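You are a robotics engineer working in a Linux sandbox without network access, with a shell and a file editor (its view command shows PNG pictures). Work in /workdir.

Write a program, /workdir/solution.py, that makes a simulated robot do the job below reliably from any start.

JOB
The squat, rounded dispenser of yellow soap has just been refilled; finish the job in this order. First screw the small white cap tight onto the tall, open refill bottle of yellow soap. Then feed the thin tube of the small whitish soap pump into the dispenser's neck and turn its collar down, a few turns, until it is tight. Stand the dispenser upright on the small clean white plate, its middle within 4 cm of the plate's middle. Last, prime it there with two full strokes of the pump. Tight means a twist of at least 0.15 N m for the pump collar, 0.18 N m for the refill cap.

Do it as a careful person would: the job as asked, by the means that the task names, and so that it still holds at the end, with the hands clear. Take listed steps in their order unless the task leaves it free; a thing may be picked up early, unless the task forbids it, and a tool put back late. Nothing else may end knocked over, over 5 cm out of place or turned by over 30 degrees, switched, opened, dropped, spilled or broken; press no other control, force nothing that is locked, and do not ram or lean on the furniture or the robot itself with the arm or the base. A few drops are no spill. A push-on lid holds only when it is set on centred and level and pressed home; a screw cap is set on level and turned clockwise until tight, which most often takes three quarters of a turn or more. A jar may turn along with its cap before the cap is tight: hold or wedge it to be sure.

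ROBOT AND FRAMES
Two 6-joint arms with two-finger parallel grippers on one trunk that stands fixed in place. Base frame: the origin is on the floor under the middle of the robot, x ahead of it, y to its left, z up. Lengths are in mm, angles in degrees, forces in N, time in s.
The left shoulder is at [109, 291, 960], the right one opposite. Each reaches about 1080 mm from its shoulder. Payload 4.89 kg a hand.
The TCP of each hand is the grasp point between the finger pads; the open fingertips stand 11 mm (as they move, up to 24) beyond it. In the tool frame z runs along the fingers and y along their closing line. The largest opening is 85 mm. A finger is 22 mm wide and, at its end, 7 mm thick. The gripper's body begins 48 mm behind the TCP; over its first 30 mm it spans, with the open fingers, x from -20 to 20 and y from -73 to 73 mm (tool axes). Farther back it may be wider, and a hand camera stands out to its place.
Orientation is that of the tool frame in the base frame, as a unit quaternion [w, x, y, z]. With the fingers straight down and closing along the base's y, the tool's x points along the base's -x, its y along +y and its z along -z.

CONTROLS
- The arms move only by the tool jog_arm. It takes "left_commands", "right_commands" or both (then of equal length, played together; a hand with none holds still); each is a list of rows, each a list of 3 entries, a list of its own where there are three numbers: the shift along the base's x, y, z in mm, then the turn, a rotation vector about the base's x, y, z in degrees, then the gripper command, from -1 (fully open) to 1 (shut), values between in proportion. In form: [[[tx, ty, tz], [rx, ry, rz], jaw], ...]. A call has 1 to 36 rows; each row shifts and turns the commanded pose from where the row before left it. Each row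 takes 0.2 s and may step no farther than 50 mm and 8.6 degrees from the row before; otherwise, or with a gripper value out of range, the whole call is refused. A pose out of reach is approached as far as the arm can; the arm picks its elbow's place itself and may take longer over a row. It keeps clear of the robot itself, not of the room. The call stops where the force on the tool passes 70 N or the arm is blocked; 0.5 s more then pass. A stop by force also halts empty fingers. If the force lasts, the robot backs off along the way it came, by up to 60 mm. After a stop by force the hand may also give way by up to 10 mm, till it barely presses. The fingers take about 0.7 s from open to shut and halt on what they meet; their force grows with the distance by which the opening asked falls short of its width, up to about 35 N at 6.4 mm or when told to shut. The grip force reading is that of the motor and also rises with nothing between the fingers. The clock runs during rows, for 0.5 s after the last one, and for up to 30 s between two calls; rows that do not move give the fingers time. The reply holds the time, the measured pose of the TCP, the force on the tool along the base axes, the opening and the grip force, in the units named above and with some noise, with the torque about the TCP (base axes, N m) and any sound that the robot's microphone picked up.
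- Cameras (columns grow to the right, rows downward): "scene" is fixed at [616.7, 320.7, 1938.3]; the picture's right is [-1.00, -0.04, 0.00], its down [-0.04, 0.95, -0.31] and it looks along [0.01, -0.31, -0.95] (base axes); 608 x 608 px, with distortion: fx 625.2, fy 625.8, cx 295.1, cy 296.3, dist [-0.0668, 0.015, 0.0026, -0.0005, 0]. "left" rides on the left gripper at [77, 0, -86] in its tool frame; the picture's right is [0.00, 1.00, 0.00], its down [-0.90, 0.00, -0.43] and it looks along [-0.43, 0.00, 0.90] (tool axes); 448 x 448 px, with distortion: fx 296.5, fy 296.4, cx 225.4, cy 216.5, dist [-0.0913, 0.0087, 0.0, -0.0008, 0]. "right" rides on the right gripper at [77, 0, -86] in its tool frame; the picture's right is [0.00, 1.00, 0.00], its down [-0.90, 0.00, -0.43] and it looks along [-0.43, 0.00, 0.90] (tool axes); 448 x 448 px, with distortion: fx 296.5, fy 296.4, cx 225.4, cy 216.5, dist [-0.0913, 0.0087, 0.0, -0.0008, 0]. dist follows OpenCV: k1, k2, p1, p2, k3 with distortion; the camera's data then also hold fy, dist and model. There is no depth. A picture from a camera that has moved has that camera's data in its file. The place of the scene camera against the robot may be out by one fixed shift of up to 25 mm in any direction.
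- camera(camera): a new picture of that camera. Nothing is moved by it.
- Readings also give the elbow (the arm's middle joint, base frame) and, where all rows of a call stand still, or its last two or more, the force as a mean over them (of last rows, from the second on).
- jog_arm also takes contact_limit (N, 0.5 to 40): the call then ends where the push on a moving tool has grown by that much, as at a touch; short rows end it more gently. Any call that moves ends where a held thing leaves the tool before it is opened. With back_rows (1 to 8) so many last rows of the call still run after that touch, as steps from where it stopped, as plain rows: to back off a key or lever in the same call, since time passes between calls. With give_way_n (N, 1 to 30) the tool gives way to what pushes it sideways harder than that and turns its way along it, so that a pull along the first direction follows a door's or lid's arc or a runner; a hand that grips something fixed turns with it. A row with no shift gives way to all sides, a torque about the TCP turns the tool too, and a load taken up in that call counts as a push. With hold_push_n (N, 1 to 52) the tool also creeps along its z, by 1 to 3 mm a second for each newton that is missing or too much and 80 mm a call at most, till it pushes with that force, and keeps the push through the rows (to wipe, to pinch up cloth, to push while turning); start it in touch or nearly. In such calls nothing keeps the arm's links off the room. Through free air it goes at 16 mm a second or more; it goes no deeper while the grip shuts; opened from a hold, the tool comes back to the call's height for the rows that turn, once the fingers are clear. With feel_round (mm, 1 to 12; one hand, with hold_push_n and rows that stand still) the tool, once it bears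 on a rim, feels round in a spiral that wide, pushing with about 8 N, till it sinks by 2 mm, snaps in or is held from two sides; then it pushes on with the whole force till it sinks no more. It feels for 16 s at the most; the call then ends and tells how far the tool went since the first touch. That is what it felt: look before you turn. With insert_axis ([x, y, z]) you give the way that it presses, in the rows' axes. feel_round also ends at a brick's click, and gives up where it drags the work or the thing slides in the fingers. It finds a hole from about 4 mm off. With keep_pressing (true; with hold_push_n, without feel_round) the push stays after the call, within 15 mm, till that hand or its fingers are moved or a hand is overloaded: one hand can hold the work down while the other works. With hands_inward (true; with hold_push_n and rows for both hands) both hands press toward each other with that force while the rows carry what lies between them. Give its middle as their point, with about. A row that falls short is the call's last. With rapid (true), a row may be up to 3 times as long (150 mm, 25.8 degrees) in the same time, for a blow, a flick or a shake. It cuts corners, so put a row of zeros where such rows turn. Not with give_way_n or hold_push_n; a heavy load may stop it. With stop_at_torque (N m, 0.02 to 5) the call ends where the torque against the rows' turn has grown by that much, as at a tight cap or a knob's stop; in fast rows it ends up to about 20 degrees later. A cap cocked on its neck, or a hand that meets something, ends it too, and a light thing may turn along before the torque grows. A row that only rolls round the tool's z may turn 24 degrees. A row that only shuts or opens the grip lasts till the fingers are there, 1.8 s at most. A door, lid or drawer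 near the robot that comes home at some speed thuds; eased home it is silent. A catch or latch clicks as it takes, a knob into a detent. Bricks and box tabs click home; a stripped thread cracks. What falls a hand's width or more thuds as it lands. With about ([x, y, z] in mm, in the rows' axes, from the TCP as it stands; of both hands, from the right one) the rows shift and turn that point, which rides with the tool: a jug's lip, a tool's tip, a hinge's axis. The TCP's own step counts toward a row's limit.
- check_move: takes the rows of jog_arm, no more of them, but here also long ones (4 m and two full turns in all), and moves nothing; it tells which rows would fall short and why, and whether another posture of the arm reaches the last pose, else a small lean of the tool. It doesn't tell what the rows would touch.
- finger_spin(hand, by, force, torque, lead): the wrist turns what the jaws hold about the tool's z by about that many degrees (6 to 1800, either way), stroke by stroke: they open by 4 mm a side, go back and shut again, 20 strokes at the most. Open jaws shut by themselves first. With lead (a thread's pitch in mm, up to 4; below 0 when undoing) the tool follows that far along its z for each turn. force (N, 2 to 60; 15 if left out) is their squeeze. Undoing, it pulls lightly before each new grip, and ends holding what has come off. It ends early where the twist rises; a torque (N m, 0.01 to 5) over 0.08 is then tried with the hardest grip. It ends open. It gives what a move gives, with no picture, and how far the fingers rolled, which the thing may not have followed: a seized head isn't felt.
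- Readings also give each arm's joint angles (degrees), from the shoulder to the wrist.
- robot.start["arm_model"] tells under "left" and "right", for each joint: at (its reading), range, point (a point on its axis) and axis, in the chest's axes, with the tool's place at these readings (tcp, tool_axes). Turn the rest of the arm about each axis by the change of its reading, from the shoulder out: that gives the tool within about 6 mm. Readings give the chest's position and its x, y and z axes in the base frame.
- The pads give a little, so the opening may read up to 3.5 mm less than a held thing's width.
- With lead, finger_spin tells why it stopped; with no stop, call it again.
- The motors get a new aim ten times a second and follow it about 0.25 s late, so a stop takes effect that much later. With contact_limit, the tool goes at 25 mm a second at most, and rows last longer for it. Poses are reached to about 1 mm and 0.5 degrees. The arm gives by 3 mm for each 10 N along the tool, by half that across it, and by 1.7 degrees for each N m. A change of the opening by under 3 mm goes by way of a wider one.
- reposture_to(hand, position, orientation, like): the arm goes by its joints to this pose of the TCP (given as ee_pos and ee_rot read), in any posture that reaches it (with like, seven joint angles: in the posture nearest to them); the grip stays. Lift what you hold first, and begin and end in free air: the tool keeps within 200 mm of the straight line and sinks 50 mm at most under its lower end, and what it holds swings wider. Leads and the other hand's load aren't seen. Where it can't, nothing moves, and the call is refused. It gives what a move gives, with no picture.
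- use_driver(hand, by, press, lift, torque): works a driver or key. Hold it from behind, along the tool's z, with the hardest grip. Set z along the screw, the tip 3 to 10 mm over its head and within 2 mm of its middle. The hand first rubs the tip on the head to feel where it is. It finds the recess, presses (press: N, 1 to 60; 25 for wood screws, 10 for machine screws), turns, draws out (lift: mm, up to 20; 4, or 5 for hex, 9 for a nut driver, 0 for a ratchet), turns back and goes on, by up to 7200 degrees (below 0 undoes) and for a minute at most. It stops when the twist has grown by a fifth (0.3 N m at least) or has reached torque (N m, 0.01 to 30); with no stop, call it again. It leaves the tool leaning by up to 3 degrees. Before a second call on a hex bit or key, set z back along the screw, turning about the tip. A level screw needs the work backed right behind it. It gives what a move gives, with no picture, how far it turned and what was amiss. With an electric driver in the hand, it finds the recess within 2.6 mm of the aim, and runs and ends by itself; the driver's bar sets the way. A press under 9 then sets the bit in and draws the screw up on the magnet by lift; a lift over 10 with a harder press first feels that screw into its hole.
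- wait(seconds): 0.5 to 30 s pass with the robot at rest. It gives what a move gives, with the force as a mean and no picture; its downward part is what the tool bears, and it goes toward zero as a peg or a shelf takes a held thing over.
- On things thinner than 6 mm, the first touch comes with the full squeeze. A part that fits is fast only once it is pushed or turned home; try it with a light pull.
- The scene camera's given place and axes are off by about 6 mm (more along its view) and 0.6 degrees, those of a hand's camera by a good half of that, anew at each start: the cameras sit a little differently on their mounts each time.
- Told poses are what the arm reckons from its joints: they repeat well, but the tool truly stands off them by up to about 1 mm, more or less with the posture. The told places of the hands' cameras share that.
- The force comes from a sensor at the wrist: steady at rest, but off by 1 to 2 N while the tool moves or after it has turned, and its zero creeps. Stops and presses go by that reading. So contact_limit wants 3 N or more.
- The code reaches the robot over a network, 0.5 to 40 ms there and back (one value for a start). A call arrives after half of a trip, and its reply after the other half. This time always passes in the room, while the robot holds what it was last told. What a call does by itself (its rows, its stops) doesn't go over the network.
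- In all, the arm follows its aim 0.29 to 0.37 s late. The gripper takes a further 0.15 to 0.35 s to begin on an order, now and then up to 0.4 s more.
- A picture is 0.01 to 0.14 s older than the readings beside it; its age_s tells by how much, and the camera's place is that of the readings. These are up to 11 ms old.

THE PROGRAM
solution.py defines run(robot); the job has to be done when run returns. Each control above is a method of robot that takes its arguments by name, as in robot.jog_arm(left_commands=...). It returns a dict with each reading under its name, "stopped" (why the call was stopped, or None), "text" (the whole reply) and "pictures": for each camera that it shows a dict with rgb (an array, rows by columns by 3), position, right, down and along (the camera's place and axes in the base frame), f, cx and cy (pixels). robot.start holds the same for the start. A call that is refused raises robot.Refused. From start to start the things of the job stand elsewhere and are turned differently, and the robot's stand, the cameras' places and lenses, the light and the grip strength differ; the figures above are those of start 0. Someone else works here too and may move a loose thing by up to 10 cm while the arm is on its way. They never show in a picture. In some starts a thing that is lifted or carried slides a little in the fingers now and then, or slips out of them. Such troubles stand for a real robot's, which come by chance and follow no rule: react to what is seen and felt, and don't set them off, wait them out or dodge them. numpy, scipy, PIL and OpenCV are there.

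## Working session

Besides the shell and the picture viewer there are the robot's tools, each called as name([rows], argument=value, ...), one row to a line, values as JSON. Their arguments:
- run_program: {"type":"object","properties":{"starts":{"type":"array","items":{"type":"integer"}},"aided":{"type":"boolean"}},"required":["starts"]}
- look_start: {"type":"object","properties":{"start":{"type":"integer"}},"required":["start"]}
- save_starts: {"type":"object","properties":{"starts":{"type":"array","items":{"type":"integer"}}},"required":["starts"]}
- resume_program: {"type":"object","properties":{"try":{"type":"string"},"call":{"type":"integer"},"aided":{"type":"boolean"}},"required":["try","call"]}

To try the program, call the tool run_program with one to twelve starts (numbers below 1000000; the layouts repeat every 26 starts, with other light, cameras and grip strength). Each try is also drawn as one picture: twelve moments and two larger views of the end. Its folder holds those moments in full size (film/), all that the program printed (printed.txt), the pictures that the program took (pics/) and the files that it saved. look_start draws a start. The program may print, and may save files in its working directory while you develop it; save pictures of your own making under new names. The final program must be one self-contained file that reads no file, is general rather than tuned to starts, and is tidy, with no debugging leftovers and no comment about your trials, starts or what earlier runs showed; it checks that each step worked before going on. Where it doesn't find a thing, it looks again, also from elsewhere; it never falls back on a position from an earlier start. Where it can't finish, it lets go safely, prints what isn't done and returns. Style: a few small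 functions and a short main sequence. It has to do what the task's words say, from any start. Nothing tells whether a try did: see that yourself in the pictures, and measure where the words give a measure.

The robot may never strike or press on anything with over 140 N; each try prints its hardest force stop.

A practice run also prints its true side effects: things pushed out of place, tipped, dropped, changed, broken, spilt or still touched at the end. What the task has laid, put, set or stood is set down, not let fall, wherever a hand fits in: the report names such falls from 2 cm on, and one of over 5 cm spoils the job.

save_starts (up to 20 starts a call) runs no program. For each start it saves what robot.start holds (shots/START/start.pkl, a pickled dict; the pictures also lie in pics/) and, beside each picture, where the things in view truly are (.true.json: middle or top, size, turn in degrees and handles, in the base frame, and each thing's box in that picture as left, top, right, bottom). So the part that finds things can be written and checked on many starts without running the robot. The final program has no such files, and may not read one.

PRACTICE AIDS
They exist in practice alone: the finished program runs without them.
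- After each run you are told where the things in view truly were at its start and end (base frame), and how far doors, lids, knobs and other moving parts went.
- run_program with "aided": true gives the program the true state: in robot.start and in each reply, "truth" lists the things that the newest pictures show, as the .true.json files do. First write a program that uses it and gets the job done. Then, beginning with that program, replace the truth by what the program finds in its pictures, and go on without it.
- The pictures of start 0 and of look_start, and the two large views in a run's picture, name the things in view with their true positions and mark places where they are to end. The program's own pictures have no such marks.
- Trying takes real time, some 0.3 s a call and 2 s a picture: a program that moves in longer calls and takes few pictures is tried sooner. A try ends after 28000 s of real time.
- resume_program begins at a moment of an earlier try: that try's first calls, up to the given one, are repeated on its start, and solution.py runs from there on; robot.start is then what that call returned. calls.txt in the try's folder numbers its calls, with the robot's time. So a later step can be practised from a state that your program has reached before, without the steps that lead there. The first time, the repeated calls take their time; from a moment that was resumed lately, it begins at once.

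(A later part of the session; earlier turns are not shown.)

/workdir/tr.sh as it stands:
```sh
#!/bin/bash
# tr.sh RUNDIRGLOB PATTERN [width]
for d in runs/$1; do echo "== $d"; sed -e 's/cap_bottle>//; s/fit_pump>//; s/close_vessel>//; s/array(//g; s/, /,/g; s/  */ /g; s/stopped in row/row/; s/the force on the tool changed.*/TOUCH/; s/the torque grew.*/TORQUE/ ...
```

View /workdir/v/a.png

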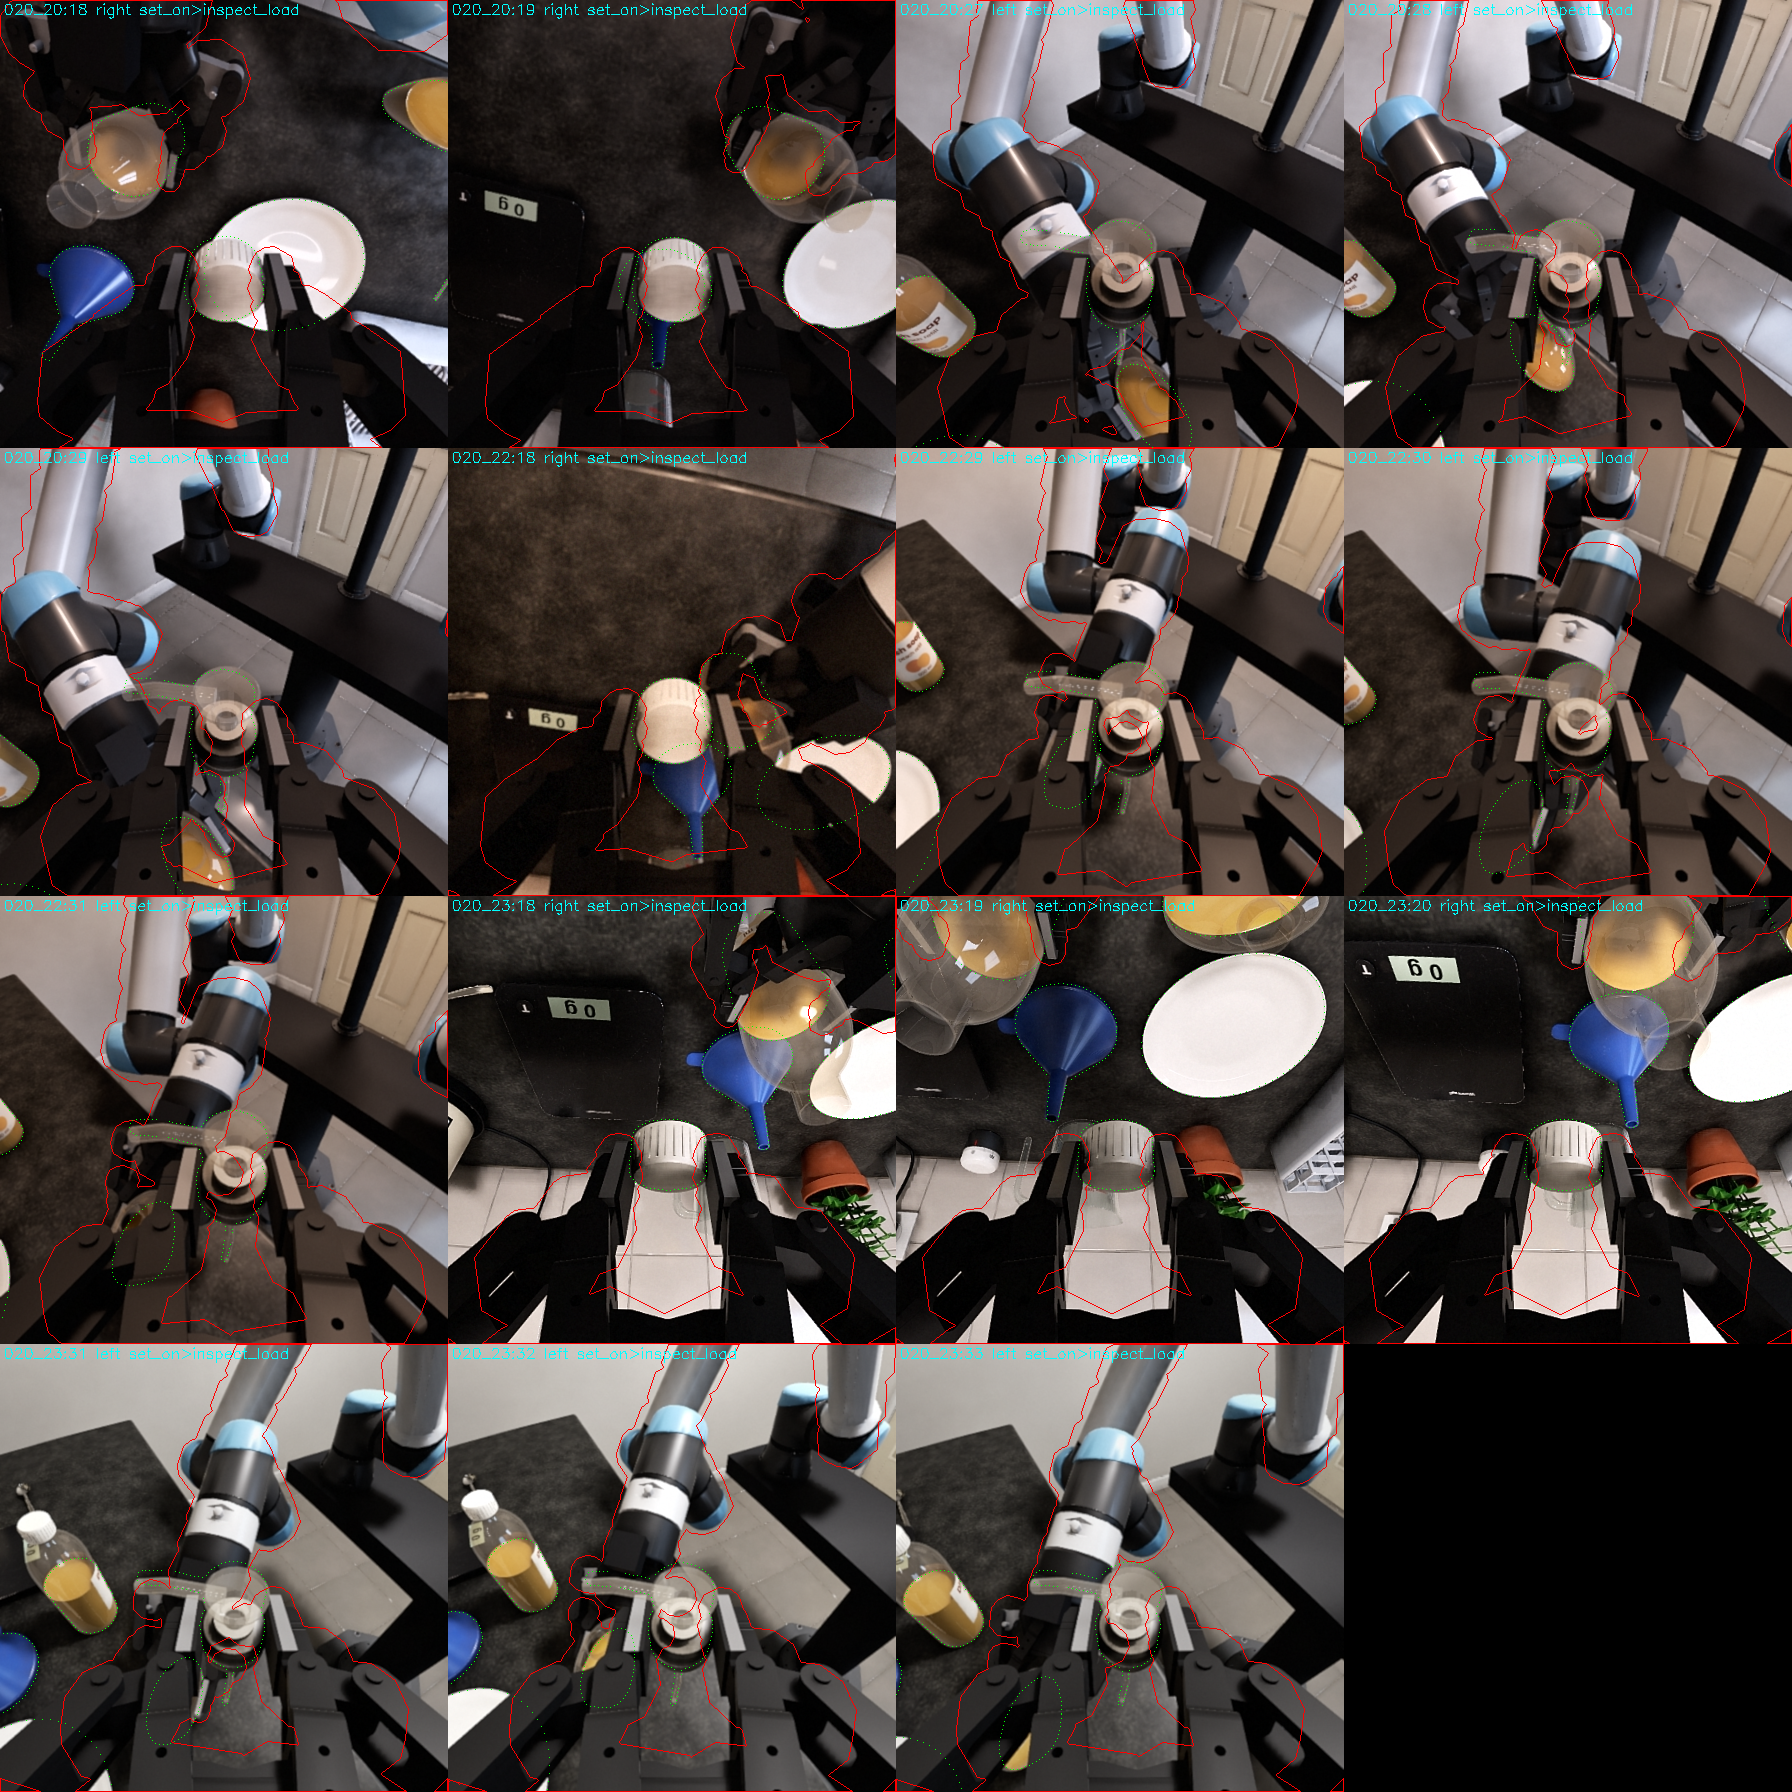

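run_program(starts=[1025,1026,1027,1028,1029,1030,1031,1032,1033,1034,1035,1039], aided=true)

```text
start 1025: the program ran to its end; ended at 334 s after 182 calls; force stops 0; side effects: none; picture: runs/021_start1025/film.png
truly, at the start (base frame, mm): soap refill bottle middle [636.0, -105.0, 993.0], turned 111.0 degrees; soap dispenser middle [657.0, 69.0, 965.0], turned 142.0 degrees; side plate top [890.0, 80.0, 906.0], turned -90.0 degrees; soap pump middle [653.0, 351.0, 912.0], slid to -0.0 (shut 0.0, open 11.0); pump collar middle [735.0, 358.0, 914.0], turned -89.0 degrees
truly, at the end (base frame, mm): soap refill bottle middle [637.0, -104.0, 993.0], turned 112.0 degrees; soap dispenser middle [889.0, 79.0, 972.0], turned -179.0 degrees; side plate top [890.0, 80.0, 906.0], turned -90.0 degrees; soap pump middle [887.0, 84.0, 1062.0], slid to -0.0 (shut 0.0, open 11.0)
truly, parts that move: soap pump slides from 0 (shut) to 11 (open) mm: -0 at the start, -0 to 11 on the way, -0 at the end; dishwasher program dial turns from 0 (shut) to 240 (open) degrees: 0 at the start, 0 to 0 on the way, 0 at the end; dishwasher power button slides from 0 (shut) to 2 (open) mm: -0 at the start, -0 to -0 on the way, -0 at the end; dishwasher start button slides from 0 (shut) to 2 (open) mm: -0 at the start, -0 to -0 on the way, -0 at the end; kitchen scale tare button slides from 0 (shut) to 2 (open) mm: -0 at the start, -0 to -0 on the way, -0 at the end; top right drawer unit drawer slides from 0 (shut) to 575 (open) mm: 0 at the start, 0 to 0 on the way, 0 at the end; kettle switch turns from 0 (shut) to 14 (open) degrees: 0 at the start, 0 to 0 on the way, 0 at the end; dial turns from 0 (shut) to 355 (open) degrees: 0 at the start,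 0 to 0 on the way, 0 at the end
sim time 334.4

start 1026: the program ran to its end; ended at 255 s after 147 calls; force stops 0; side effects: soap refill/cap on the floor; picture: runs/021_start1026/film.png
truly, at the start (base frame, mm): soap refill bottle middle [615.0, -222.0, 993.0], turned 111.0 degrees; soap dispenser middle [516.0, 122.0, 965.0], turned 62.0 degrees; side plate top [762.0, 58.0, 906.0], turned -14.0 degrees; soap pump middle [603.0, 301.0, 912.0], slid to -0.0 (shut 0.0, open 11.0); refill cap middle [630.0, -300.0, 909.0], turned -90.0 degrees
truly, at the end (base frame, mm): soap refill bottle middle [615.0, -222.0, 993.0], turned 111.0 degrees; soap dispenser middle [516.0, 122.0, 965.0], turned 62.0 degrees; side plate top [762.0, 58.0, 906.0], turned -14.0 degrees; soap pump middle [603.0, 301.0, 912.0], slid to -0.0 (shut 0.0, open 11.0); pump collar middle [685.0, 308.0, 914.0], turned -89.0 degrees
truly, parts that move: soap pump slides from 0 (shut) to 11 (open) mm: -0 at the start, -0 to -0 on the way, -0 at the end; dishwasher program dial turns from 0 (shut) to 240 (open) degrees: 0 at the start, 0 to 0 on the way, 0 at the end; kitchen scale tare button slides from 0 (shut) to 2 (open) mm: -0 at the start, -0 to -0 on the way, -0 at the end; top right drawer unit drawer slides from 0 (shut) to 575 (open) mm: 0 at the start, 0 to 0 on the way, 0 at the end; kettle switch turns from 0 (shut) to 14 (open) degrees: 0 at the start, 0 to 0 on the way, 0 at the end; kettle lid turns from 0 (shut) to 82 (open) degrees: -0 at the start, -0 to -0 on the way, -0 at the end; dial turns from 0 (shut) to 355 (open) degrees: 0 at the start, 0 to 0 on the way, 0 at the end
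cap_bottle: there is no room to move the right arm
cap_bottle: cannot find the cap
cap_bottle: cannot find the cap
cap_bottle: cannot find the cap
cap_bottle: cannot find the cap
Not done: screw the cap onto the refill bottle; leave the refill bottle in its place; screw the pump into the dispenser; stand the dispenser on the plate; prime the pump with two strokes; leave the dispenser on the plate
sim time 254.6

start 1027: the program ran to its end; ended at 344 s after 187 calls; force stops 0; side effects: none; picture: runs/021_start1027/film.png
truly, at the start (base frame, mm): soap refill bottle middle [518.0, -292.0, 993.0], turned 127.0 degrees; soap dispenser middle [522.0, 153.0, 965.0], turned 101.0 degrees; side plate top [804.0, 26.0, 906.0], turned -2.0 degrees; soap pump middle [603.0, 251.0, 912.0], slid to -0.0 (shut 0.0, open 11.0); refill cap middle [630.0, -350.0, 909.0], turned -90.0 degrees
truly, at the end (base frame, mm): soap refill bottle middle [518.0, -292.0, 993.0], turned 127.0 degrees; soap dispenser middle [805.0, 24.0, 972.0], turned 159.0 degrees; side plate top [804.0, 26.0, 906.0], turned -2.0 degrees; soap pump middle [803.0, 20.0, 1062.0], slid to -0.0 (shut 0.0, open 11.0); refill cap middle [518.0, -292.0, 1079.0], turned 155.0 degrees
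truly, parts that move: soap pump slides from 0 (shut) to 11 (open) mm: -0 at the start, -0 to 11 on the way, -0 at the end; dishwasher program dial turns from 0 (shut) to 240 (open) degrees: 0 at the start, 0 to 0 on the way, 0 at the end; kitchen scale tare button slides from 0 (shut) to 2 (open) mm: -0 at the start, -0 to -0 on the way, -0 at the end; top right drawer unit drawer slides from 0 (shut) to 575 (open) mm: 0 at the start, 0 to 0 on the way, 0 at the end; kettle switch turns from 0 (shut) to 14 (open) degrees: 0 at the start, 0 to 0 on the way, 0 at the end; second right drawer unit drawer slides from 0 (shut) to 575 (open) mm: 0 at the start, 0 to 0 on the way, 0 at the end
sim time 344.1

start 1028: the program ran to its end; ended at 226 s after 113 calls; force stops 0; side effects: none; picture: runs/021_start1028/film.png
truly, at the start (base frame, mm): soap refill bottle middle [708.0, -349.0, 993.0], turned 171.0 degrees; soap dispenser middle [653.0, 220.0, 965.0], turned 68.0 degrees; side plate top [880.0, 114.0, 906.0], turned -107.0 degrees; soap pump middle [653.0, 351.0, 912.0], slid to -0.0 (shut 0.0, open 11.0)
truly, at the end (base frame, mm): soap refill bottle middle [669.0, -350.0, 993.0], turned 172.0 degrees; soap dispenser middle [653.0, 220.0, 965.0], turned 68.0 degrees; side plate top [880.0, 114.0, 906.0], turned -107.0 degrees; soap pump middle [653.0, 351.0, 912.0], slid to -0.0 (shut 0.0, open 11.0); refill cap middle [669.0, -350.0, 1079.0], turned -90.0 degrees; pump collar middle [735.0, 358.0, 914.0], turned -89.0 degrees
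truly, parts that move: soap pump slides from 0 (shut) to 11 (open) mm: -0 at the start, -0 to -0 on the way, -0 at the end; dishwasher program dial turns from 0 (shut) to 240 (open) degrees: 0 at the start, 0 to 0 on the way, 0 at the end; dishwasher power button slides from 0 (shut) to 2 (open) mm: -0 at the start, -0 to -0 on the way, -0 at the end; kitchen scale tare button slides from 0 (shut) to 2 (open) mm: -0 at the start, -0 to -0 on the way, -0 at the end; kettle switch turns from 0 (shut) to 14 (open) degrees: 0 at the start, 0 to 0 on the way, 0 at the end; top right drawer unit drawer slides from 0 (shut) to 575 (open) mm: 0 at the start, 0 to 0 on the way, 0 at the end; kettle lid turns from 0 (shut) to 82 (open) degrees: -0 at the start, -0 to -0 on the way, -0 at the end
return_bottle: the bottle is no longer where it was
return_bottle: the bottle is no longer where it was
return_bottle: the bottle is no longer where it was
return_bottle: the bottle is no longer where it was
return_bottle: the bottle is no longer where it was
Not done: leave the refill bottle in its place; screw the pump into the dispenser; stand the dispenser on the plate; prime the pump with two strokes; leave the dispenser on the plate
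sim time 226.1

start 1029: the program ran to its end; ended at 407 s after 218 calls; force stops 0; side effects: none; picture: runs/021_start1029/film.png
truly, at the start (base frame, mm): soap refill bottle middle [695.0, -98.0, 993.0], turned 8.0 degrees; soap dispenser middle [659.0, 15.0, 965.0], turned 60.0 degrees; side plate top [890.0, 30.0, 906.0], turned -90.0 degrees; soap pump middle [653.0, 301.0, 912.0], slid to -0.0 (shut 0.0, open 11.0)
truly, at the end (base frame, mm): soap refill bottle middle [695.0, -98.0, 993.0], turned 9.0 degrees; soap dispenser middle [885.0, 34.0, 972.0], turned -40.0 degrees; side plate top [890.0, 30.0, 906.0], turned -90.0 degrees; soap pump middle [888.0, 39.0, 1062.0], slid to -0.0 (shut 0.0, open 11.0)
truly, parts that move: soap pump slides from 0 (shut) to 11 (open) mm: -0 at the start, -0 to 11 on the way, -0 at the end; dishwasher program dial turns from 0 (shut) to 240 (open) degrees: 0 at the start, 0 to 0 on the way, 0 at the end; dishwasher power button slides from 0 (shut) to 2 (open) mm: -0 at the start, -0 to -0 on the way, -0 at the end; dishwasher start button slides from 0 (shut) to 2 (open) mm: -0 at the start, -0 to -0 on the way, -0 at the end; kitchen scale tare button slides from 0 (shut) to 2 (open) mm: -0 at the start, -0 to -0 on the way, -0 at the end
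fit_pump: the pump has slipped
fit_pump: the left arm: stopped in row 1 (left hand): the held thing left the tool; the commanded pose is now the measured one
sim time 407.1

start 1030: the program ran to its end; ended at 340 s after 197 calls; force stops 0; side effects: none; picture: runs/021_start1030/film.png
truly, at the start (base frame, mm): soap refill bottle middle [630.0, -146.0, 993.0], turned 79.0 degrees; soap dispenser middle [563.0, 186.0, 965.0], turned -46.0 degrees; side plate top [795.0, 78.0, 906.0], turned 4.0 degrees; soap pump middle [603.0, 351.0, 912.0], slid to -0.0 (shut 0.0, open 11.0); refill cap middle [630.0, -250.0, 909.0], turned -90.0 degrees; pump collar middle [685.0, 358.0, 914.0], turned -89.0 degrees
truly, at the end (base frame, mm): soap refill bottle middle [631.0, -144.0, 993.0], turned 78.0 degrees; soap dispenser middle [788.0, 84.0, 972.0], turned -20.0 degrees; soap pump middle [784.0, 80.0, 1062.0], slid to -0.0 (shut 0.0, open 11.0); refill cap middle [631.0, -144.0, 1079.0], turned 129.0 degrees
truly, parts that move: soap pump slides from 0 (shut) to 11 (open) mm: -0 at the start, -0 to -0 on the way, -0 at the end; dishwasher program dial turns from 0 (shut) to 240 (open) degrees: 0 at the start, 0 to 0 on the way, 0 at the end; kitchen scale tare button slides from 0 (shut) to 2 (open) mm: -0 at the start, -0 to -0 on the way, -0 at the end; top right drawer unit drawer slides from 0 (shut) to 575 (open) mm: 0 at the start, 0 to 0 on the way, 0 at the end; kettle switch turns from 0 (shut) to 14 (open) degrees: 0 at the start, 0 to 0 on the way, 0 at the end; dishwasher start button slides from 0 (shut) to 2 (open) mm: -0 at the start, -0 to -0 on the way, -0 at the end
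stand_on_plate: the dispenser is not in the middle of the plate
stand_on_plate: there is no room to carry the dispenser
stand_on_plate: there is no room to carry the dispenser
stand_on_plate: there is no room to carry the dispenser
stand_on_plate: there is no room to carry the dispenser
Not done: stand the dispenser on the plate; prime the pump with two strokes; leave the dispenser on the plate
sim time 335.9

start 1031: the program ran to its end; ended at 306 s after 170 calls; force stops 0; side effects: none; picture: runs/021_start1031/film.png
truly, at the start (base frame, mm): soap refill bottle middle [582.0, -189.0, 993.0], turned -171.0 degrees; soap dispenser middle [605.0, 100.0, 965.0], turned -123.0 degrees; side plate top [802.0, 60.0, 906.0], turned 168.0 degrees; soap pump middle [603.0, 301.0, 912.0], slid to -0.0 (shut 0.0, open 11.0); pump collar middle [685.0, 308.0, 914.0], turned -89.0 degrees
truly, at the end (base frame, mm): soap refill bottle middle [582.0, -190.0, 993.0], turned -172.0 degrees; soap dispenser middle [800.0, 57.0, 972.0], turned -40.0 degrees; side plate top [802.0, 60.0, 906.0], turned 168.0 degrees; soap pump middle [795.0, 56.0, 1062.0], slid to -0.0 (shut 0.0, open 11.0); refill cap middle [582.0, -190.0, 1079.0], turned -166.0 degrees
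truly, parts that move: soap pump slides from 0 (shut) to 11 (open) mm: -0 at the start, -0 to 11 on the way, -0 at the end; dishwasher program dial turns from 0 (shut) to 240 (open) degrees: 0 at the start, 0 to 0 on the way, 0 at the end; dishwasher power button slides from 0 (shut) to 2 (open) mm: -0 at the start, -0 to -0 on the way, -0 at the end; kitchen scale tare button slides from 0 (shut) to 2 (open) mm: -0 at the start, -0 to -0 on the way, -0 at the end; top right drawer unit drawer slides from 0 (shut) to 575 (open) mm: 0 at the start, 0 to 0 on the way, 0 at the end; kettle switch turns from 0 (shut) to 14 (open) degrees: 0 at the start, 0 to 0 on the way, 0 at the end; second right drawer unit drawer slides from 0 (shut) to 575 (open) mm: 0 at the start, 0 to 0 on the way, 0 at the end
sim time 305.9

start 1032: the program ran to its end; ended at 336 s after 180 calls; force stops 0; side effects: none; picture: runs/021_start1032/film.png
truly, at the start (base frame, mm): soap refill bottle middle [591.0, -193.0, 993.0], turned 80.0 degrees; soap dispenser middle [572.0, -40.0, 965.0], turned 114.0 degrees; side plate top [797.0, 74.0, 906.0], turned -96.0 degrees; soap pump middle [653.0, 301.0, 912.0], slid to -0.0 (shut 0.0, open 11.0); pump collar middle [735.0, 308.0, 914.0], turned -89.0 degrees
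truly, at the end (base frame, mm): soap refill bottle middle [591.0, -193.0, 993.0], turned 80.0 degrees; soap dispenser middle [797.0, 73.0, 972.0], turned 1.0 degrees; side plate top [797.0, 74.0, 906.0], turned -96.0 degrees; soap pump middle [796.0, 78.0, 1062.0], slid to -0.0 (shut 0.0, open 11.0); refill cap middle [591.0, -193.0, 1079.0], turned 172.0 degrees
truly, parts that move: soap pump slides from 0 (shut) to 11 (open) mm: -0 at the start, -0 to 11 on the way, -0 at the end; dishwasher program dial turns from 0 (shut) to 240 (open) degrees: 0 at the start, 0 to 0 on the way, 0 at the end; dishwasher power button slides from 0 (shut) to 2 (open) mm: -0 at the start, -0 to -0 on the way, -0 at the end; dishwasher start button slides from 0 (shut) to 2 (open) mm: -0 at the start, -0 to -0 on the way, -0 at the end; kitchen scale tare button slides from 0 (shut) to 2 (open) mm: -0 at the start, -0 to -0 on the way, -0 at the end; top right drawer unit drawer slides from 0 (shut) to 575 (open) mm: 0 at the start, 0 to 0 on the way, 0 at the end; kettle switch turns from 0 (shut) to 14 (open) degrees: 0 at the start, 0 to 0 on the way, 0 at the end
sim time 336.2

start 1033: the program ran to its end; ended at 310 s after 170 calls; force stops 0; side effects: none; picture: runs/021_start1033/film.png
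truly, at the start (base frame, mm): soap refill bottle middle [515.0, -156.0, 993.0], turned -103.0 degrees; soap dispenser middle [535.0, 0.0, 965.0], turned -177.0 degrees; side plate top [848.0, 121.0, 906.0], turned 93.0 degrees; soap pump middle [603.0, 351.0, 912.0], slid to -0.0 (shut 0.0, open 11.0)
truly, at the end (base frame, mm): soap refill bottle middle [514.0, -155.0, 993.0], turned -105.0 degrees; soap dispenser middle [848.0, 120.0, 972.0], turned -180.0 degrees; side plate top [848.0, 121.0, 906.0], turned 93.0 degrees; soap pump middle [847.0, 126.0, 1062.0], slid to -0.0 (shut 0.0, open 11.0); refill cap middle [514.0, -155.0, 1079.0], turned 178.0 degrees
truly, parts that move: soap pump slides from 0 (shut) to 11 (open) mm: -0 at the start, -0 to 11 on the way, -0 at the end; dishwasher program dial turns from 0 (shut) to 240 (open) degrees: 0 at the start, 0 to 0 on the way, 0 at the end; dishwasher start button slides from 0 (shut) to 2 (open) mm: -0 at the start, -0 to -0 on the way, -0 at the end; kitchen scale tare button slides from 0 (shut) to 2 (open) mm: -0 at the start, -0 to -0 on the way, -0 at the end; top right drawer unit drawer slides from 0 (shut) to 575 (open) mm: 0 at the start, 0 to 0 on the way, 0 at the end; kettle switch turns from 0 (shut) to 14 (open) degrees: 0 at the start, 0 to 0 on the way, 0 at the end; second right drawer unit drawer slides from 0 (shut) to 575 (open) mm: 0 at the start, 0 to 0 on the way, 0 at the end
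stand_on_plate: there is no room to carry the dispenser
sim time 307.1

start 1034: the program ran to its end; ended at 165 s after 98 calls; force stops 0; side effects: none; picture: runs/021_start1034/film.png
truly, at the start (base frame, mm): soap refill bottle middle [740.0, -105.0, 993.0], turned 150.0 degrees; soap dispenser middle [638.0, 140.0, 965.0], turned 81.0 degrees; side plate top [858.0, 83.0, 906.0], turned -90.0 degrees; soap pump middle [703.0, 301.0, 912.0], slid to -0.0 (shut 0.0, open 11.0); pump collar middle [785.0, 308.0, 914.0], turned -89.0 degrees; refill cap middle [730.0, -300.0, 909.0], turned -90.0 degrees
truly, at the end (base frame, mm): soap refill bottle middle [740.0, -106.0, 993.0], turned 143.0 degrees; soap dispenser middle [638.0, 140.0, 965.0], turned 81.0 degrees; side plate top [858.0, 83.0, 906.0], turned -90.0 degrees; soap pump middle [703.0, 301.0, 912.0], slid to -0.0 (shut 0.0, open 11.0)
truly, parts that move: soap pump slides from 0 (shut) to 11 (open) mm: -0 at the start, -0 to -0 on the way, -0 at the end; dishwasher program dial turns from 0 (shut) to 240 (open) degrees: 0 at the start, 0 to 0 on the way, 0 at the end; dishwasher power button slides from 0 (shut) to 2 (open) mm: -0 at the start, -0 to -0 on the way, -0 at the end; dishwasher start button slides from 0 (shut) to 2 (open) mm: -0 at the start, -0 to -0 on the way, -0 at the end; kitchen scale tare button slides from 0 (shut) to 2 (open) mm: -0 at the start, -0 to -0 on the way, -0 at the end; top right drawer unit drawer slides from 0 (shut) to 575 (open) mm: 0 at the start, 0 to 0 on the way, 0 at the end; kettle switch turns from 0 (shut) to 14 (open) degrees: 0 at the start, 0 to 0 on the way, 0 at the end; second right drawer unit drawer slides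 from 0 (shut) to 575 (open) mm: 0 at the start, 0 to 0 on the way, 0 at the end
fit_pump: the bottle is no longer where it was
fit_pump: the bottle is no longer where it was
fit_pump: the bottle is no longer where it was
fit_pump: the bottle is no longer where it was
fit_pump: the bottle is no longer where it was
Not done: screw the pump into the dispenser; stand the dispenser on the plate; prime the pump with two strokes; leave the dispenser on the plate
sim time 165.2

start 1035: the program ran to its end; ended at 352 s after 187 calls; force stops 0; side effects: none; picture: runs/021_start1035/film.png
truly, at the start (base frame, mm): soap refill bottle middle [553.0, -239.0, 993.0], turned -73.0 degrees; soap dispenser middle [575.0, 91.0, 965.0], turned -43.0 degrees; side plate top [790.0, 48.0, 906.0], turned -65.0 degrees; soap pump middle [603.0, 301.0, 912.0], slid to -0.0 (shut 0.0, open 11.0); refill cap middle [630.0, -300.0, 909.0], turned -90.0 degrees; pump collar middle [685.0, 308.0, 914.0], turned -89.0 degrees
truly, at the end (base frame, mm): soap refill bottle middle [551.0, -241.0, 993.0], turned -75.0 degrees; soap dispenser middle [785.0, 52.0, 972.0], turned -23.0 degrees; soap pump middle [782.0, 48.0, 1062.0], slid to -0.0 (shut 0.0, open 11.0); refill cap middle [551.0, -241.0, 1079.0], turned 74.0 degrees
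truly, parts that move: soap pump slides from 0 (shut) to 11 (open) mm: -0 at the start, -0 to 11 on the way, -0 at the end; dishwasher program dial turns from 0 (shut) to 240 (open) degrees: 0 at the start, 0 to 0 on the way, 0 at the end; kitchen scale tare button slides from 0 (shut) to 2 (open) mm: -0 at the start, -0 to -0 on the way, -0 at the end; top right drawer unit drawer slides from 0 (shut) to 575 (open) mm: 0 at the start, 0 to 0 on the way, 0 at the end; kettle switch turns from 0 (shut) to 14 (open) degrees: 0 at the start, 0 to 0 on the way, 0 at the end; second right drawer unit drawer slides from 0 (shut) to 575 (open) mm: 0 at the start, 0 to 0 on the way, 0 at the end
stand_on_plate: the dispenser has slid down in the fingers
sim time 351.9

start 1039: the program ran to its end; ended at 330 s after 187 calls; force stops 0; side effects: none; picture: runs/021_start1039/film.png
truly, at the start (base frame, mm): soap refill bottle middle [685.0, -11.0, 993.0], turned 66.0 degrees; soap dispenser middle [566.0, 255.0, 965.0], turned -1.0 degrees; side plate top [893.0, 56.0, 906.0], turned 88.0 degrees; soap pump middle [653.0, 301.0, 912.0], slid to -0.0 (shut 0.0, open 11.0); pump collar middle [735.0, 308.0, 914.0], turned -89.0 degrees; refill cap middle [680.0, -300.0, 909.0], turned -90.0 degrees
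truly, at the end (base frame, mm): soap refill bottle middle [685.0, -10.0, 993.0], turned 67.0 degrees; soap dispenser middle [889.0, 57.0, 972.0], turned -38.0 degrees; side plate top [893.0, 56.0, 906.0], turned 88.0 degrees; soap pump middle [892.0, 61.0, 1062.0], slid to -0.0 (shut 0.0, open 11.0)
truly, parts that move: soap pump slides from 0 (shut) to 11 (open) mm: -0 at the start, -0 to 11 on the way, -0 at the end; dishwasher program dial turns from 0 (shut) to 240 (open) degrees: 0 at the start, 0 to 0 on the way, 0 at the end; dishwasher power button slides from 0 (shut) to 2 (open) mm: -0 at the start, -0 to -0 on the way, -0 at the end; dishwasher start button slides from 0 (shut) to 2 (open) mm: -0 at the start, -0 to -0 on the way, -0 at the end; kitchen scale tare button slides from 0 (shut) to 2 (open) mm: -0 at the start, -0 to -0 on the way, -0 at the end
sim time 330.3
```

```bash
cd /workdir && ./tr.sh '021_start1026' '.' 230 | sed -n '30,75p'
```

```text
 34.1 find cap ([ 630.8,-300.1, 900. ]),0,'q1.00') err [ 0.8 -0.1 0. ] {'yaw': -90.0,'tilt': 0}
 34.1 find pump ([641.4,307.3,914. ]),-178,'q1.00') err [1.4 0.4 0. ] {'axis': [1.0,0.02,0.0],'now': -0.0}
 34.1 find plate ([763. , 58.2,900. ]),0,'q1.00') err [1. 0.2 0. ] {'yaw': -14.0}
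 34.1 find funnel ([ 856.3,-153.7, 900. ]),0,'q0.95') 
 34.1 PIC 11 scene search
 34.1 find bottle ([ 616.7,-223. , 900. ]),0,'q1.00') err [ 1.7 -1. 0. ] {'yaw': 111.0,'tilt': 0}
 34.1 find dispenser ([517. ,122.5,900. ]),60,'q0.98') err [1. 0.5 0. ] {'yaw': 62.0,'tilt': 0}
 34.1 find cap ([ 630.8,-300.1, 900. ]),0,'q1.00') err [ 0.8 -0.1 0. ] {'yaw': -90.0,'tilt': 0}
 34.1 find pump ([641.4,307.3,914. ]),-178,'q1.00') err [1.4 0.4 0. ] {'axis': [1.0,0.02,0.0],'now': -0.0}
 34.1 find plate ([763. , 58.2,900. ]),0,'q1.00') err [1. 0.2 0. ] {'yaw': -14.0}
 34.1 find funnel ([ 856.3,-153.7, 900. ]),0,'q0.95') 
 34.1 PIC 12 scene ready_part>search
 34.1 find bottle ([ 616.6,-223. , 900. ]),0,'q1.00') err [ 1.6 -1. 0. ] {'yaw': 111.0,'tilt': 0}
 34.1 find dispenser ([517.1,122.5,900. ]),60,'q0.97') err [1.1 0.5 0. ] {'yaw': 62.0,'tilt': 0}
 34.1 find cap ([ 630.8,-300.1, 900. ]),0,'q1.00') err [ 0.8 -0.1 0. ] {'yaw': -90.0,'tilt': 0}
 34.1 find pump ([641.3,307.3,914. ]),-178,'q1.00') err [1.3 0.4 0. ] {'axis': [1.0,0.02,0.0],'now': -0.0}
 34.1 find plate ([763. , 58.2,900. ]),0,'q1.00') err [1. 0.2 0. ] {'yaw': -14.0}
 34.1 find funnel ([ 856.3,-153.7, 900. ]),0,'q0.95') 
 42.1 l take>travel>move 17 [544.6,-196.4,1147.2] F [-0.5,-3.1,1.2] Mz 0.32 w 85.2 j7 14.2 
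 42.1 PIC 13 scene take>watch
 42.1 confirm bottle q0.97 d2.4 15
 42.1 confirm dispenser q0.80 d0.5 15
 42.1 confirm cap q1.00 d0.1 15
 42.1 confirm pump q1.00 d0.0 15
 42.1 confirm plate q1.00 d0.0 15
 42.1 confirm funnel q0.95 d0.1 15
 44.1 l take>move 6 [544.2,-197.5,1028.1] F [0.3,-2.8,1.5] Mz 0.25 w 85.2 j7 13.5 
 44.1 PIC 14 left take
 44.1 confirm bottle q1.00 d3.7 12
 46.6 l take>move 9 [612.0,-221.0,994.5] F [-0.2,-2.4,1.0] Mz 0.23 w 85.2 j7 12.1 
 48.6 l take>close 1 [612.0,-220.8,994.6] F [0.1,-2.9,1.4] Mz 0.28 w 66.0 j7 12.2 
 51.5 r look_at_mouth>look_down>travel>move 11 [687.0,-223.1,1145.3] F [-0.3,-0.1,0.2] Mz 0.0 w 85.2 j7 6.2 
 51.5 PIC 15 right look_at_mouth>look_down
 51.5 mouth [-1. 0.8 0. ]
 54.6 r set_on>pick_up>take>travel>move 12 [619.0,-343.5,1119.5] F [1.1,-0.6,0.6] Mz 0.08 w 57.2 j7 -94.0 
 54.6 PIC 16 scene set_on>pick_up>take>watch
 54.6 confirm dispenser q0.85 d0.5 15
 54.6 confirm cap q1.00 d0.0 15
 54.6 confirm pump q1.00 d0.0 15
 54.6 confirm plate q1.00 d0.0 15
 54.6 confirm funnel q0.95 d0.1 15
 56.7 r set_on>pick_up>take>move 6 [618.7,-343.9,999.9] F [1.2,-0.2,0.3] Mz 0.08 w 57.2 j7 -93.9 
 56.7 PIC 17 right set_on>pick_up>take
 56.7 confirm cap q0.98 d1.2 12
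 59.2 r set_on>pick_up>take>move 9 [628.1,-307.7,928.5] F [0.8,-0.9,0.3] Mz 0.07 w 57.2 j7 -89.0 
 61.2 r set_on>pick_up>take>close 1 [628.1,-307.7,928.6] F [1.0,-0.4,0.4] Mz 0.07 w 32.0 j7 -89.0 
```

```bash
cd /workdir && ./tr.sh '021_start1028' 'confirm bottle|find bottle|PRINT' 130 | head -24; ./tr.sh '021_start1034' 'confirm bottle|find bottle|PRINT|PIC 2' 130 | head -24;  ./tr.sh '021_start1030' 'plate |PRINT|PIC 3' 130 | tail -32
```

```text
== runs/021_start1028
 35.5 find bottle ([ 707.8,-349.2, 900. ]),0,'q0.97') err [-0.2 -0.2 0. ] {'yaw': 171.0,'tilt': 0}
 35.5 find bottle ([ 707.8,-349.2, 900. ]),0,'q0.98') err [-0.2 -0.2 0. ] {'yaw': 171.0,'tilt': 0}
 35.5 find bottle ([ 707.8,-349.1, 900. ]),0,'q0.97') err [-0.2 -0.1 0. ] {'yaw': 171.0,'tilt': 0}
 44.2 confirm bottle q0.94 d0.1 15
 46.4 confirm bottle q0.91 d2.0 12
 64.9 find bottle ([ 668.7,-349.5, 900. ]),0,'q1.00') err [-0.3 -0.5 0. ] {'yaw': 172.0,'tilt': 0}
 70.0 confirm bottle q0.94 d0.2 15
 72.4 confirm bottle q0.86 d2.0 12
 175.8 find bottle ([ 668.6,-349.6, 900. ]),0,'q0.87') err [-0.4 0.4 0. ] {'yaw': 172.0,'tilt': 0}
 181.0 confirm bottle q0.78 d17.8 15
 181.0 PRINT return_bottle: the bottle is no longer where it was
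 185.8 find bottle ([ 668.6,-349.6, 900. ]),0,'q0.87') err [-0.4 0.4 0. ] {'yaw': 172.0,'tilt': 0}
 191.1 confirm bottle q0.79 d17.8 15
 191.1 PRINT return_bottle: the bottle is no longer where it was
 195.9 find bottle ([ 668.6,-349.6, 900. ]),0,'q0.87') err [-0.4 0.4 0. ] {'yaw': 172.0,'tilt': 0}
 201.1 confirm bottle q0.78 d17.8 15
 201.1 PRINT return_bottle: the bottle is no longer where it was
 205.9 find bottle ([ 668.6,-349.6, 900. ]),0,'q0.87') err [-0.4 0.4 0. ] {'yaw': 172.0,'tilt': 0}
 211.1 confirm bottle q0.79 d17.8 15
 211.1 PRINT return_bottle: the bottle is no longer where it was
 216.0 find bottle ([ 668.6,-349.7, 900. ]),0,'q0.86') err [-0.4 0.3 0. ] {'yaw': 172.0,'tilt': 0}
 221.2 confirm bottle q0.78 d17.8 15
 221.2 PRINT return_bottle: the bottle is no longer where it was
== runs/021_start1034
 8.9 PIC 2 left calibrate
 33.5 find bottle ([ 739.1,-105.9, 900. ]),0,'q0.99') err [-0.9 -0.9 0. ] {'yaw': 150.0,'tilt': 0}
 33.5 find bottle ([ 739.1,-105.9, 900. ]),0,'q1.00') err [-0.9 -0.9 0. ] {'yaw': 150.0,'tilt': 0}
 33.5 find bottle ([ 739.1,-105.9, 900. ]),0,'q1.00') err [-0.9 -0.9 0. ] {'yaw': 150.0,'tilt': 0}
 41.0 confirm bottle q0.90 d0.4 15
 43.2 confirm bottle q0.99 d3.7 12
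 126.0 find bottle ([ 738.9,-106.7, 900. ]),0,'q0.86') err [-1.1 -0.7 0. ] {'yaw': 143.0,'tilt': 0}
 126.0 PIC 20 scene ready_part>search
 126.0 find bottle ([ 739. ,-106.6, 900. ]),0,'q0.86') err [-1. -0.6 0. ] {'yaw': 143.0,'tilt': 0}
 130.2 PIC 21 scene take>watch
 130.2 confirm bottle q0.65 d16.8 15
 130.2 PRINT fit_pump: the bottle is no longer where it was
 133.9 PIC 22 scene search
 133.9 find bottle ([ 739. ,-106.7, 900. ]),0,'q0.86') err [-1. -0.7 0. ] {'yaw': 143.0,'tilt': 0}
 133.9 PIC 23 scene ready_part>search
 133.9 find bottle ([ 738.9,-106.7, 900. ]),0,'q0.86') err [-1.1 -0.7 0. ] {'yaw': 143.0,'tilt': 0}
 138.0 PIC 24 scene take>watch
 138.0 confirm bottle q0.67 d17.0 15
 138.0 PRINT fit_pump: the bottle is no longer where it was
 141.7 PIC 25 scene search
 141.7 find bottle ([ 739. ,-106.6, 900. ]),0,'q0.86') err [-1. -0.6 0. ] {'yaw': 143.0,'tilt': 0}
 141.7 PIC 26 scene ready_part>search
 141.7 find bottle ([ 738.9,-106.6, 900. ]),0,'q0.86') err [-1.1 -0.6 0. ] {'yaw': 143.0,'tilt': 0}
 33.8 find plate ([794.8, 80. ,900. ]),0,'q1.00') err [-0.2 2. 0. ] {'yaw': 4.0}
 33.8 find plate ([794.8, 80. ,900. ]),0,'q1.00') err [-0.2 2. 0. ] {'yaw': 4.0}
 33.8 find plate ([794.8, 80. ,900. ]),0,'q1.00') err [-0.2 2. 0. ] {'yaw': 4.0}
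 41.1 confirm plate q1.00 d0.0 15
 54.4 confirm plate q1.00 d0.0 15
 133.2 find plate ([794.8, 80. ,900. ]),0,'q1.00') err [-0.2 2. 0. ] {'yaw': 4.0}
 133.2 find plate ([794.8, 80. ,900. ]),0,'q1.00') err [-0.2 2. 0. ] {'yaw': 4.0}
 150.3 confirm plate q1.00 d0.2 15
 305.2 find plate ([794.8, 80. ,900. ]),0,'q1.00') err [-0.2 2. 0. ] {'yaw': 4.0}
 308.5 confirm plate q1.00 d0.0 15
 320.2 PIC 30 scene stand_on_plate>carry>cross_rim>watch
 320.2 confirm plate q1.00 d0.0 15
 320.2 PIC 31 left stand_on_plate>carry>cross_rim
 321.9 PIC 32 scene stand_on_plate>carry>cross_rim>watch
 321.9 confirm plate q0.97 d0.1 15
 321.9 PIC 33 left stand_on_plate>carry>cross_rim
 335.9 PIC 34 scene stand_on_plate>carry>search
 335.9 find plate ([794.8, 80. ,900. ]),0,'q1.00') err [-0.2 2. 0. ] {'yaw': 4.0}
 335.9 PRINT stand_on_plate: the dispenser is not in the middle of the plate
 335.9 PIC 35 scene stand_on_plate>search
 335.9 find plate ([794.8, 80. ,900. ]),0,'q1.00') err [-0.2 2. 0. ] {'yaw': 4.0}
 335.9 PRINT stand_on_plate: there is no room to carry the dispenser
 335.9 PIC 36 scene stand_on_plate>search
 335.9 find plate ([794.8, 80. ,900. ]),0,'q1.00') err [-0.2 2. 0. ] {'yaw': 4.0}
 335.9 PRINT stand_on_plate: there is no room to carry the dispenser
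 335.9 PIC 37 scene stand_on_plate>search
 335.9 find plate ([794.8, 80. ,900. ]),0,'q1.00') err [-0.2 2. 0. ] {'yaw': 4.0}
 335.9 PRINT stand_on_plate: there is no room to carry the dispenser
 335.9 PIC 38 scene stand_on_plate>search
 335.9 find plate ([794.8, 80. ,900. ]),0,'q1.00') err [-0.2 2. 0. ] {'yaw': 4.0}
 335.9 PRINT stand_on_plate: there is no room to carry the dispenser
 335.9 PRINT Not done: stand the dispenser on the plate; prime the pump with two strokes; leave the dispenser on the plate
```

```bash
cd /workdir && ./tr.sh '021_start1026' '.' 230 | grep -v -E 'find (bottle|disp|pump|plate|funnel)' | sed -n '54,72p'; ./tr.sh '021_start1030' 'find disp|carry' 230 | tail -14; python3 dev/pv.py '021_start10[23][048]' '1028:2[4-6] |1034:2[01] |1030:3[34] ' ':8'
```

```text
 54.6 confirm plate q1.00 d0.0 15
 54.6 confirm funnel q0.95 d0.1 15
 56.7 r set_on>pick_up>take>move 6 [618.7,-343.9,999.9] F [1.2,-0.2,0.3] Mz 0.08 w 57.2 j7 -93.9 
 56.7 PIC 17 right set_on>pick_up>take
 56.7 confirm cap q0.98 d1.2 12
 59.2 r set_on>pick_up>take>move 9 [628.1,-307.7,928.5] F [0.8,-0.9,0.3] Mz 0.07 w 57.2 j7 -89.0 
 61.2 r set_on>pick_up>take>close 1 [628.1,-307.7,928.6] F [1.0,-0.4,0.4] Mz 0.07 w 32.0 j7 -89.0 
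 63.2 r set_on>pick_up>move 7 [618.5,-343.6,999.8] F [0.9,0.1,0.1] Mz 0.04 w 32.0 j7 -93.5 cap err [-0.3 0.4 -0.8] [-90.0,0] 
 66.1 r set_on>inspect_load>travel>move 11 [608.4,-304.4,1135.9] F [1.4,0.7,0.7] Mz -0.03 w 32.0 j7 -7.7 cap err [ 1.8 0.4 -1.6] [-160.0,2] 
 66.1 PIC 18 right set_on>inspect_load
 66.1 in hand None
 67.3 r set_on>inspect_load>travel>move 3 [649.0,-303.7,1135.3] F [1.6,0.9,1.7] Mz -0.01 w 32.0 j7 -7.3 cap err [ 2.4 0.1 -2.2] [-160.0,2] 
 67.3 PIC 19 right set_on>inspect_load
 67.3 in hand None
 68.8 r set_on>inspect_load>travel>move 4 [688.2,-263.2,1135.2] F [1.4,0.8,1.4] Mz -0.01 w 32.0 j7 -3.0 cap err [ 1.5 0.4 -2.4] [-160.0,1] 
 68.8 PIC 20 right set_on>inspect_load
 68.8 in hand ([ 26.7, 4.2,-17.7]),[0.,0.,0.]))
 71.1 r set_on>seat_part>move 8 [580.7,-224.8,1152.4] F [1.9,0.2,1.4] Mz 0.04 w 32.0 j7 2.0 cap err [ 28.8 2.1 -19.9] [-160.0,1] 
 74.0 r set_on>seat_part>move 11 [580.9,-224.7,1115.1] F [-1.1,0.4,0.3] Mz -0.04 w 32.0 j7 2.0 cap err [ 28.6 2.1 -20.5] [-160.0,1] 
 328.9 l stand_on_plate>carry>lower>move 26 [785.1,85.0,984.3] F [0.2,-0.1,0.6] Mz 0.0 w 47.1 j7 -2.8 dispenser err [-0.6 0.1 4.9] [-20.0,7] row 20 (left hand): TOUCH
 330.2 l stand_on_plate>carry>search>clear_hands>release>open 1 [785.1,84.9,984.3] F [0.2,0.2,0.3] Mz -0.04 w 71.5 j7 -2.8 
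 332.4 l stand_on_plate>carry>search>clear_hands>release>move 8 [716.6,109.9,1017.9] F [0.1,0.0,-0.1] Mz 0.0 w 71.5 j7 -3.4 
 335.9 l stand_on_plate>carry>search>clear_hands>travel>move 14 [370.1,449.0,1200.1] F [0.0,-0.3,-1.9] Mz -0.06 w 71.5 j7 -30.6 
 335.9 PIC 34 scene stand_on_plate>carry>search
 335.9 find dispenser ([1053.7, 104.8, 900. ]),-58,'q0.93') err [265.7 20.8 -6. ] {'yaw': -20.0,'tilt': 0}
 335.9 find dispenser ([1053. , 105.6, 900. ]),-62,'q0.93') err [265. 21.6 -6. ] {'yaw': -20.0,'tilt': 0}
 335.9 PRINT stand_on_plate: there is no room to carry the dispenser
 335.9 find dispenser ([1053.4, 105.2, 900. ]),-60,'q0.91') err [265.4 21.2 -6. ] {'yaw': -20.0,'tilt': 0}
 335.9 PRINT stand_on_plate: there is no room to carry the dispenser
 335.9 find dispenser ([1053.9, 104.4, 900. ]),-57,'q0.93') err [265.9 20.4 -6. ] {'yaw': -20.0,'tilt': 0}
 335.9 PRINT stand_on_plate: there is no room to carry the dispenser
 335.9 find dispenser ([1053.7, 104.5, 900. ]),-58,'q0.93') err [265.7 20.5 -6. ] {'yaw': -20.0,'tilt': 0}
 335.9 PRINT stand_on_plate: there is no room to carry the dispenser
```

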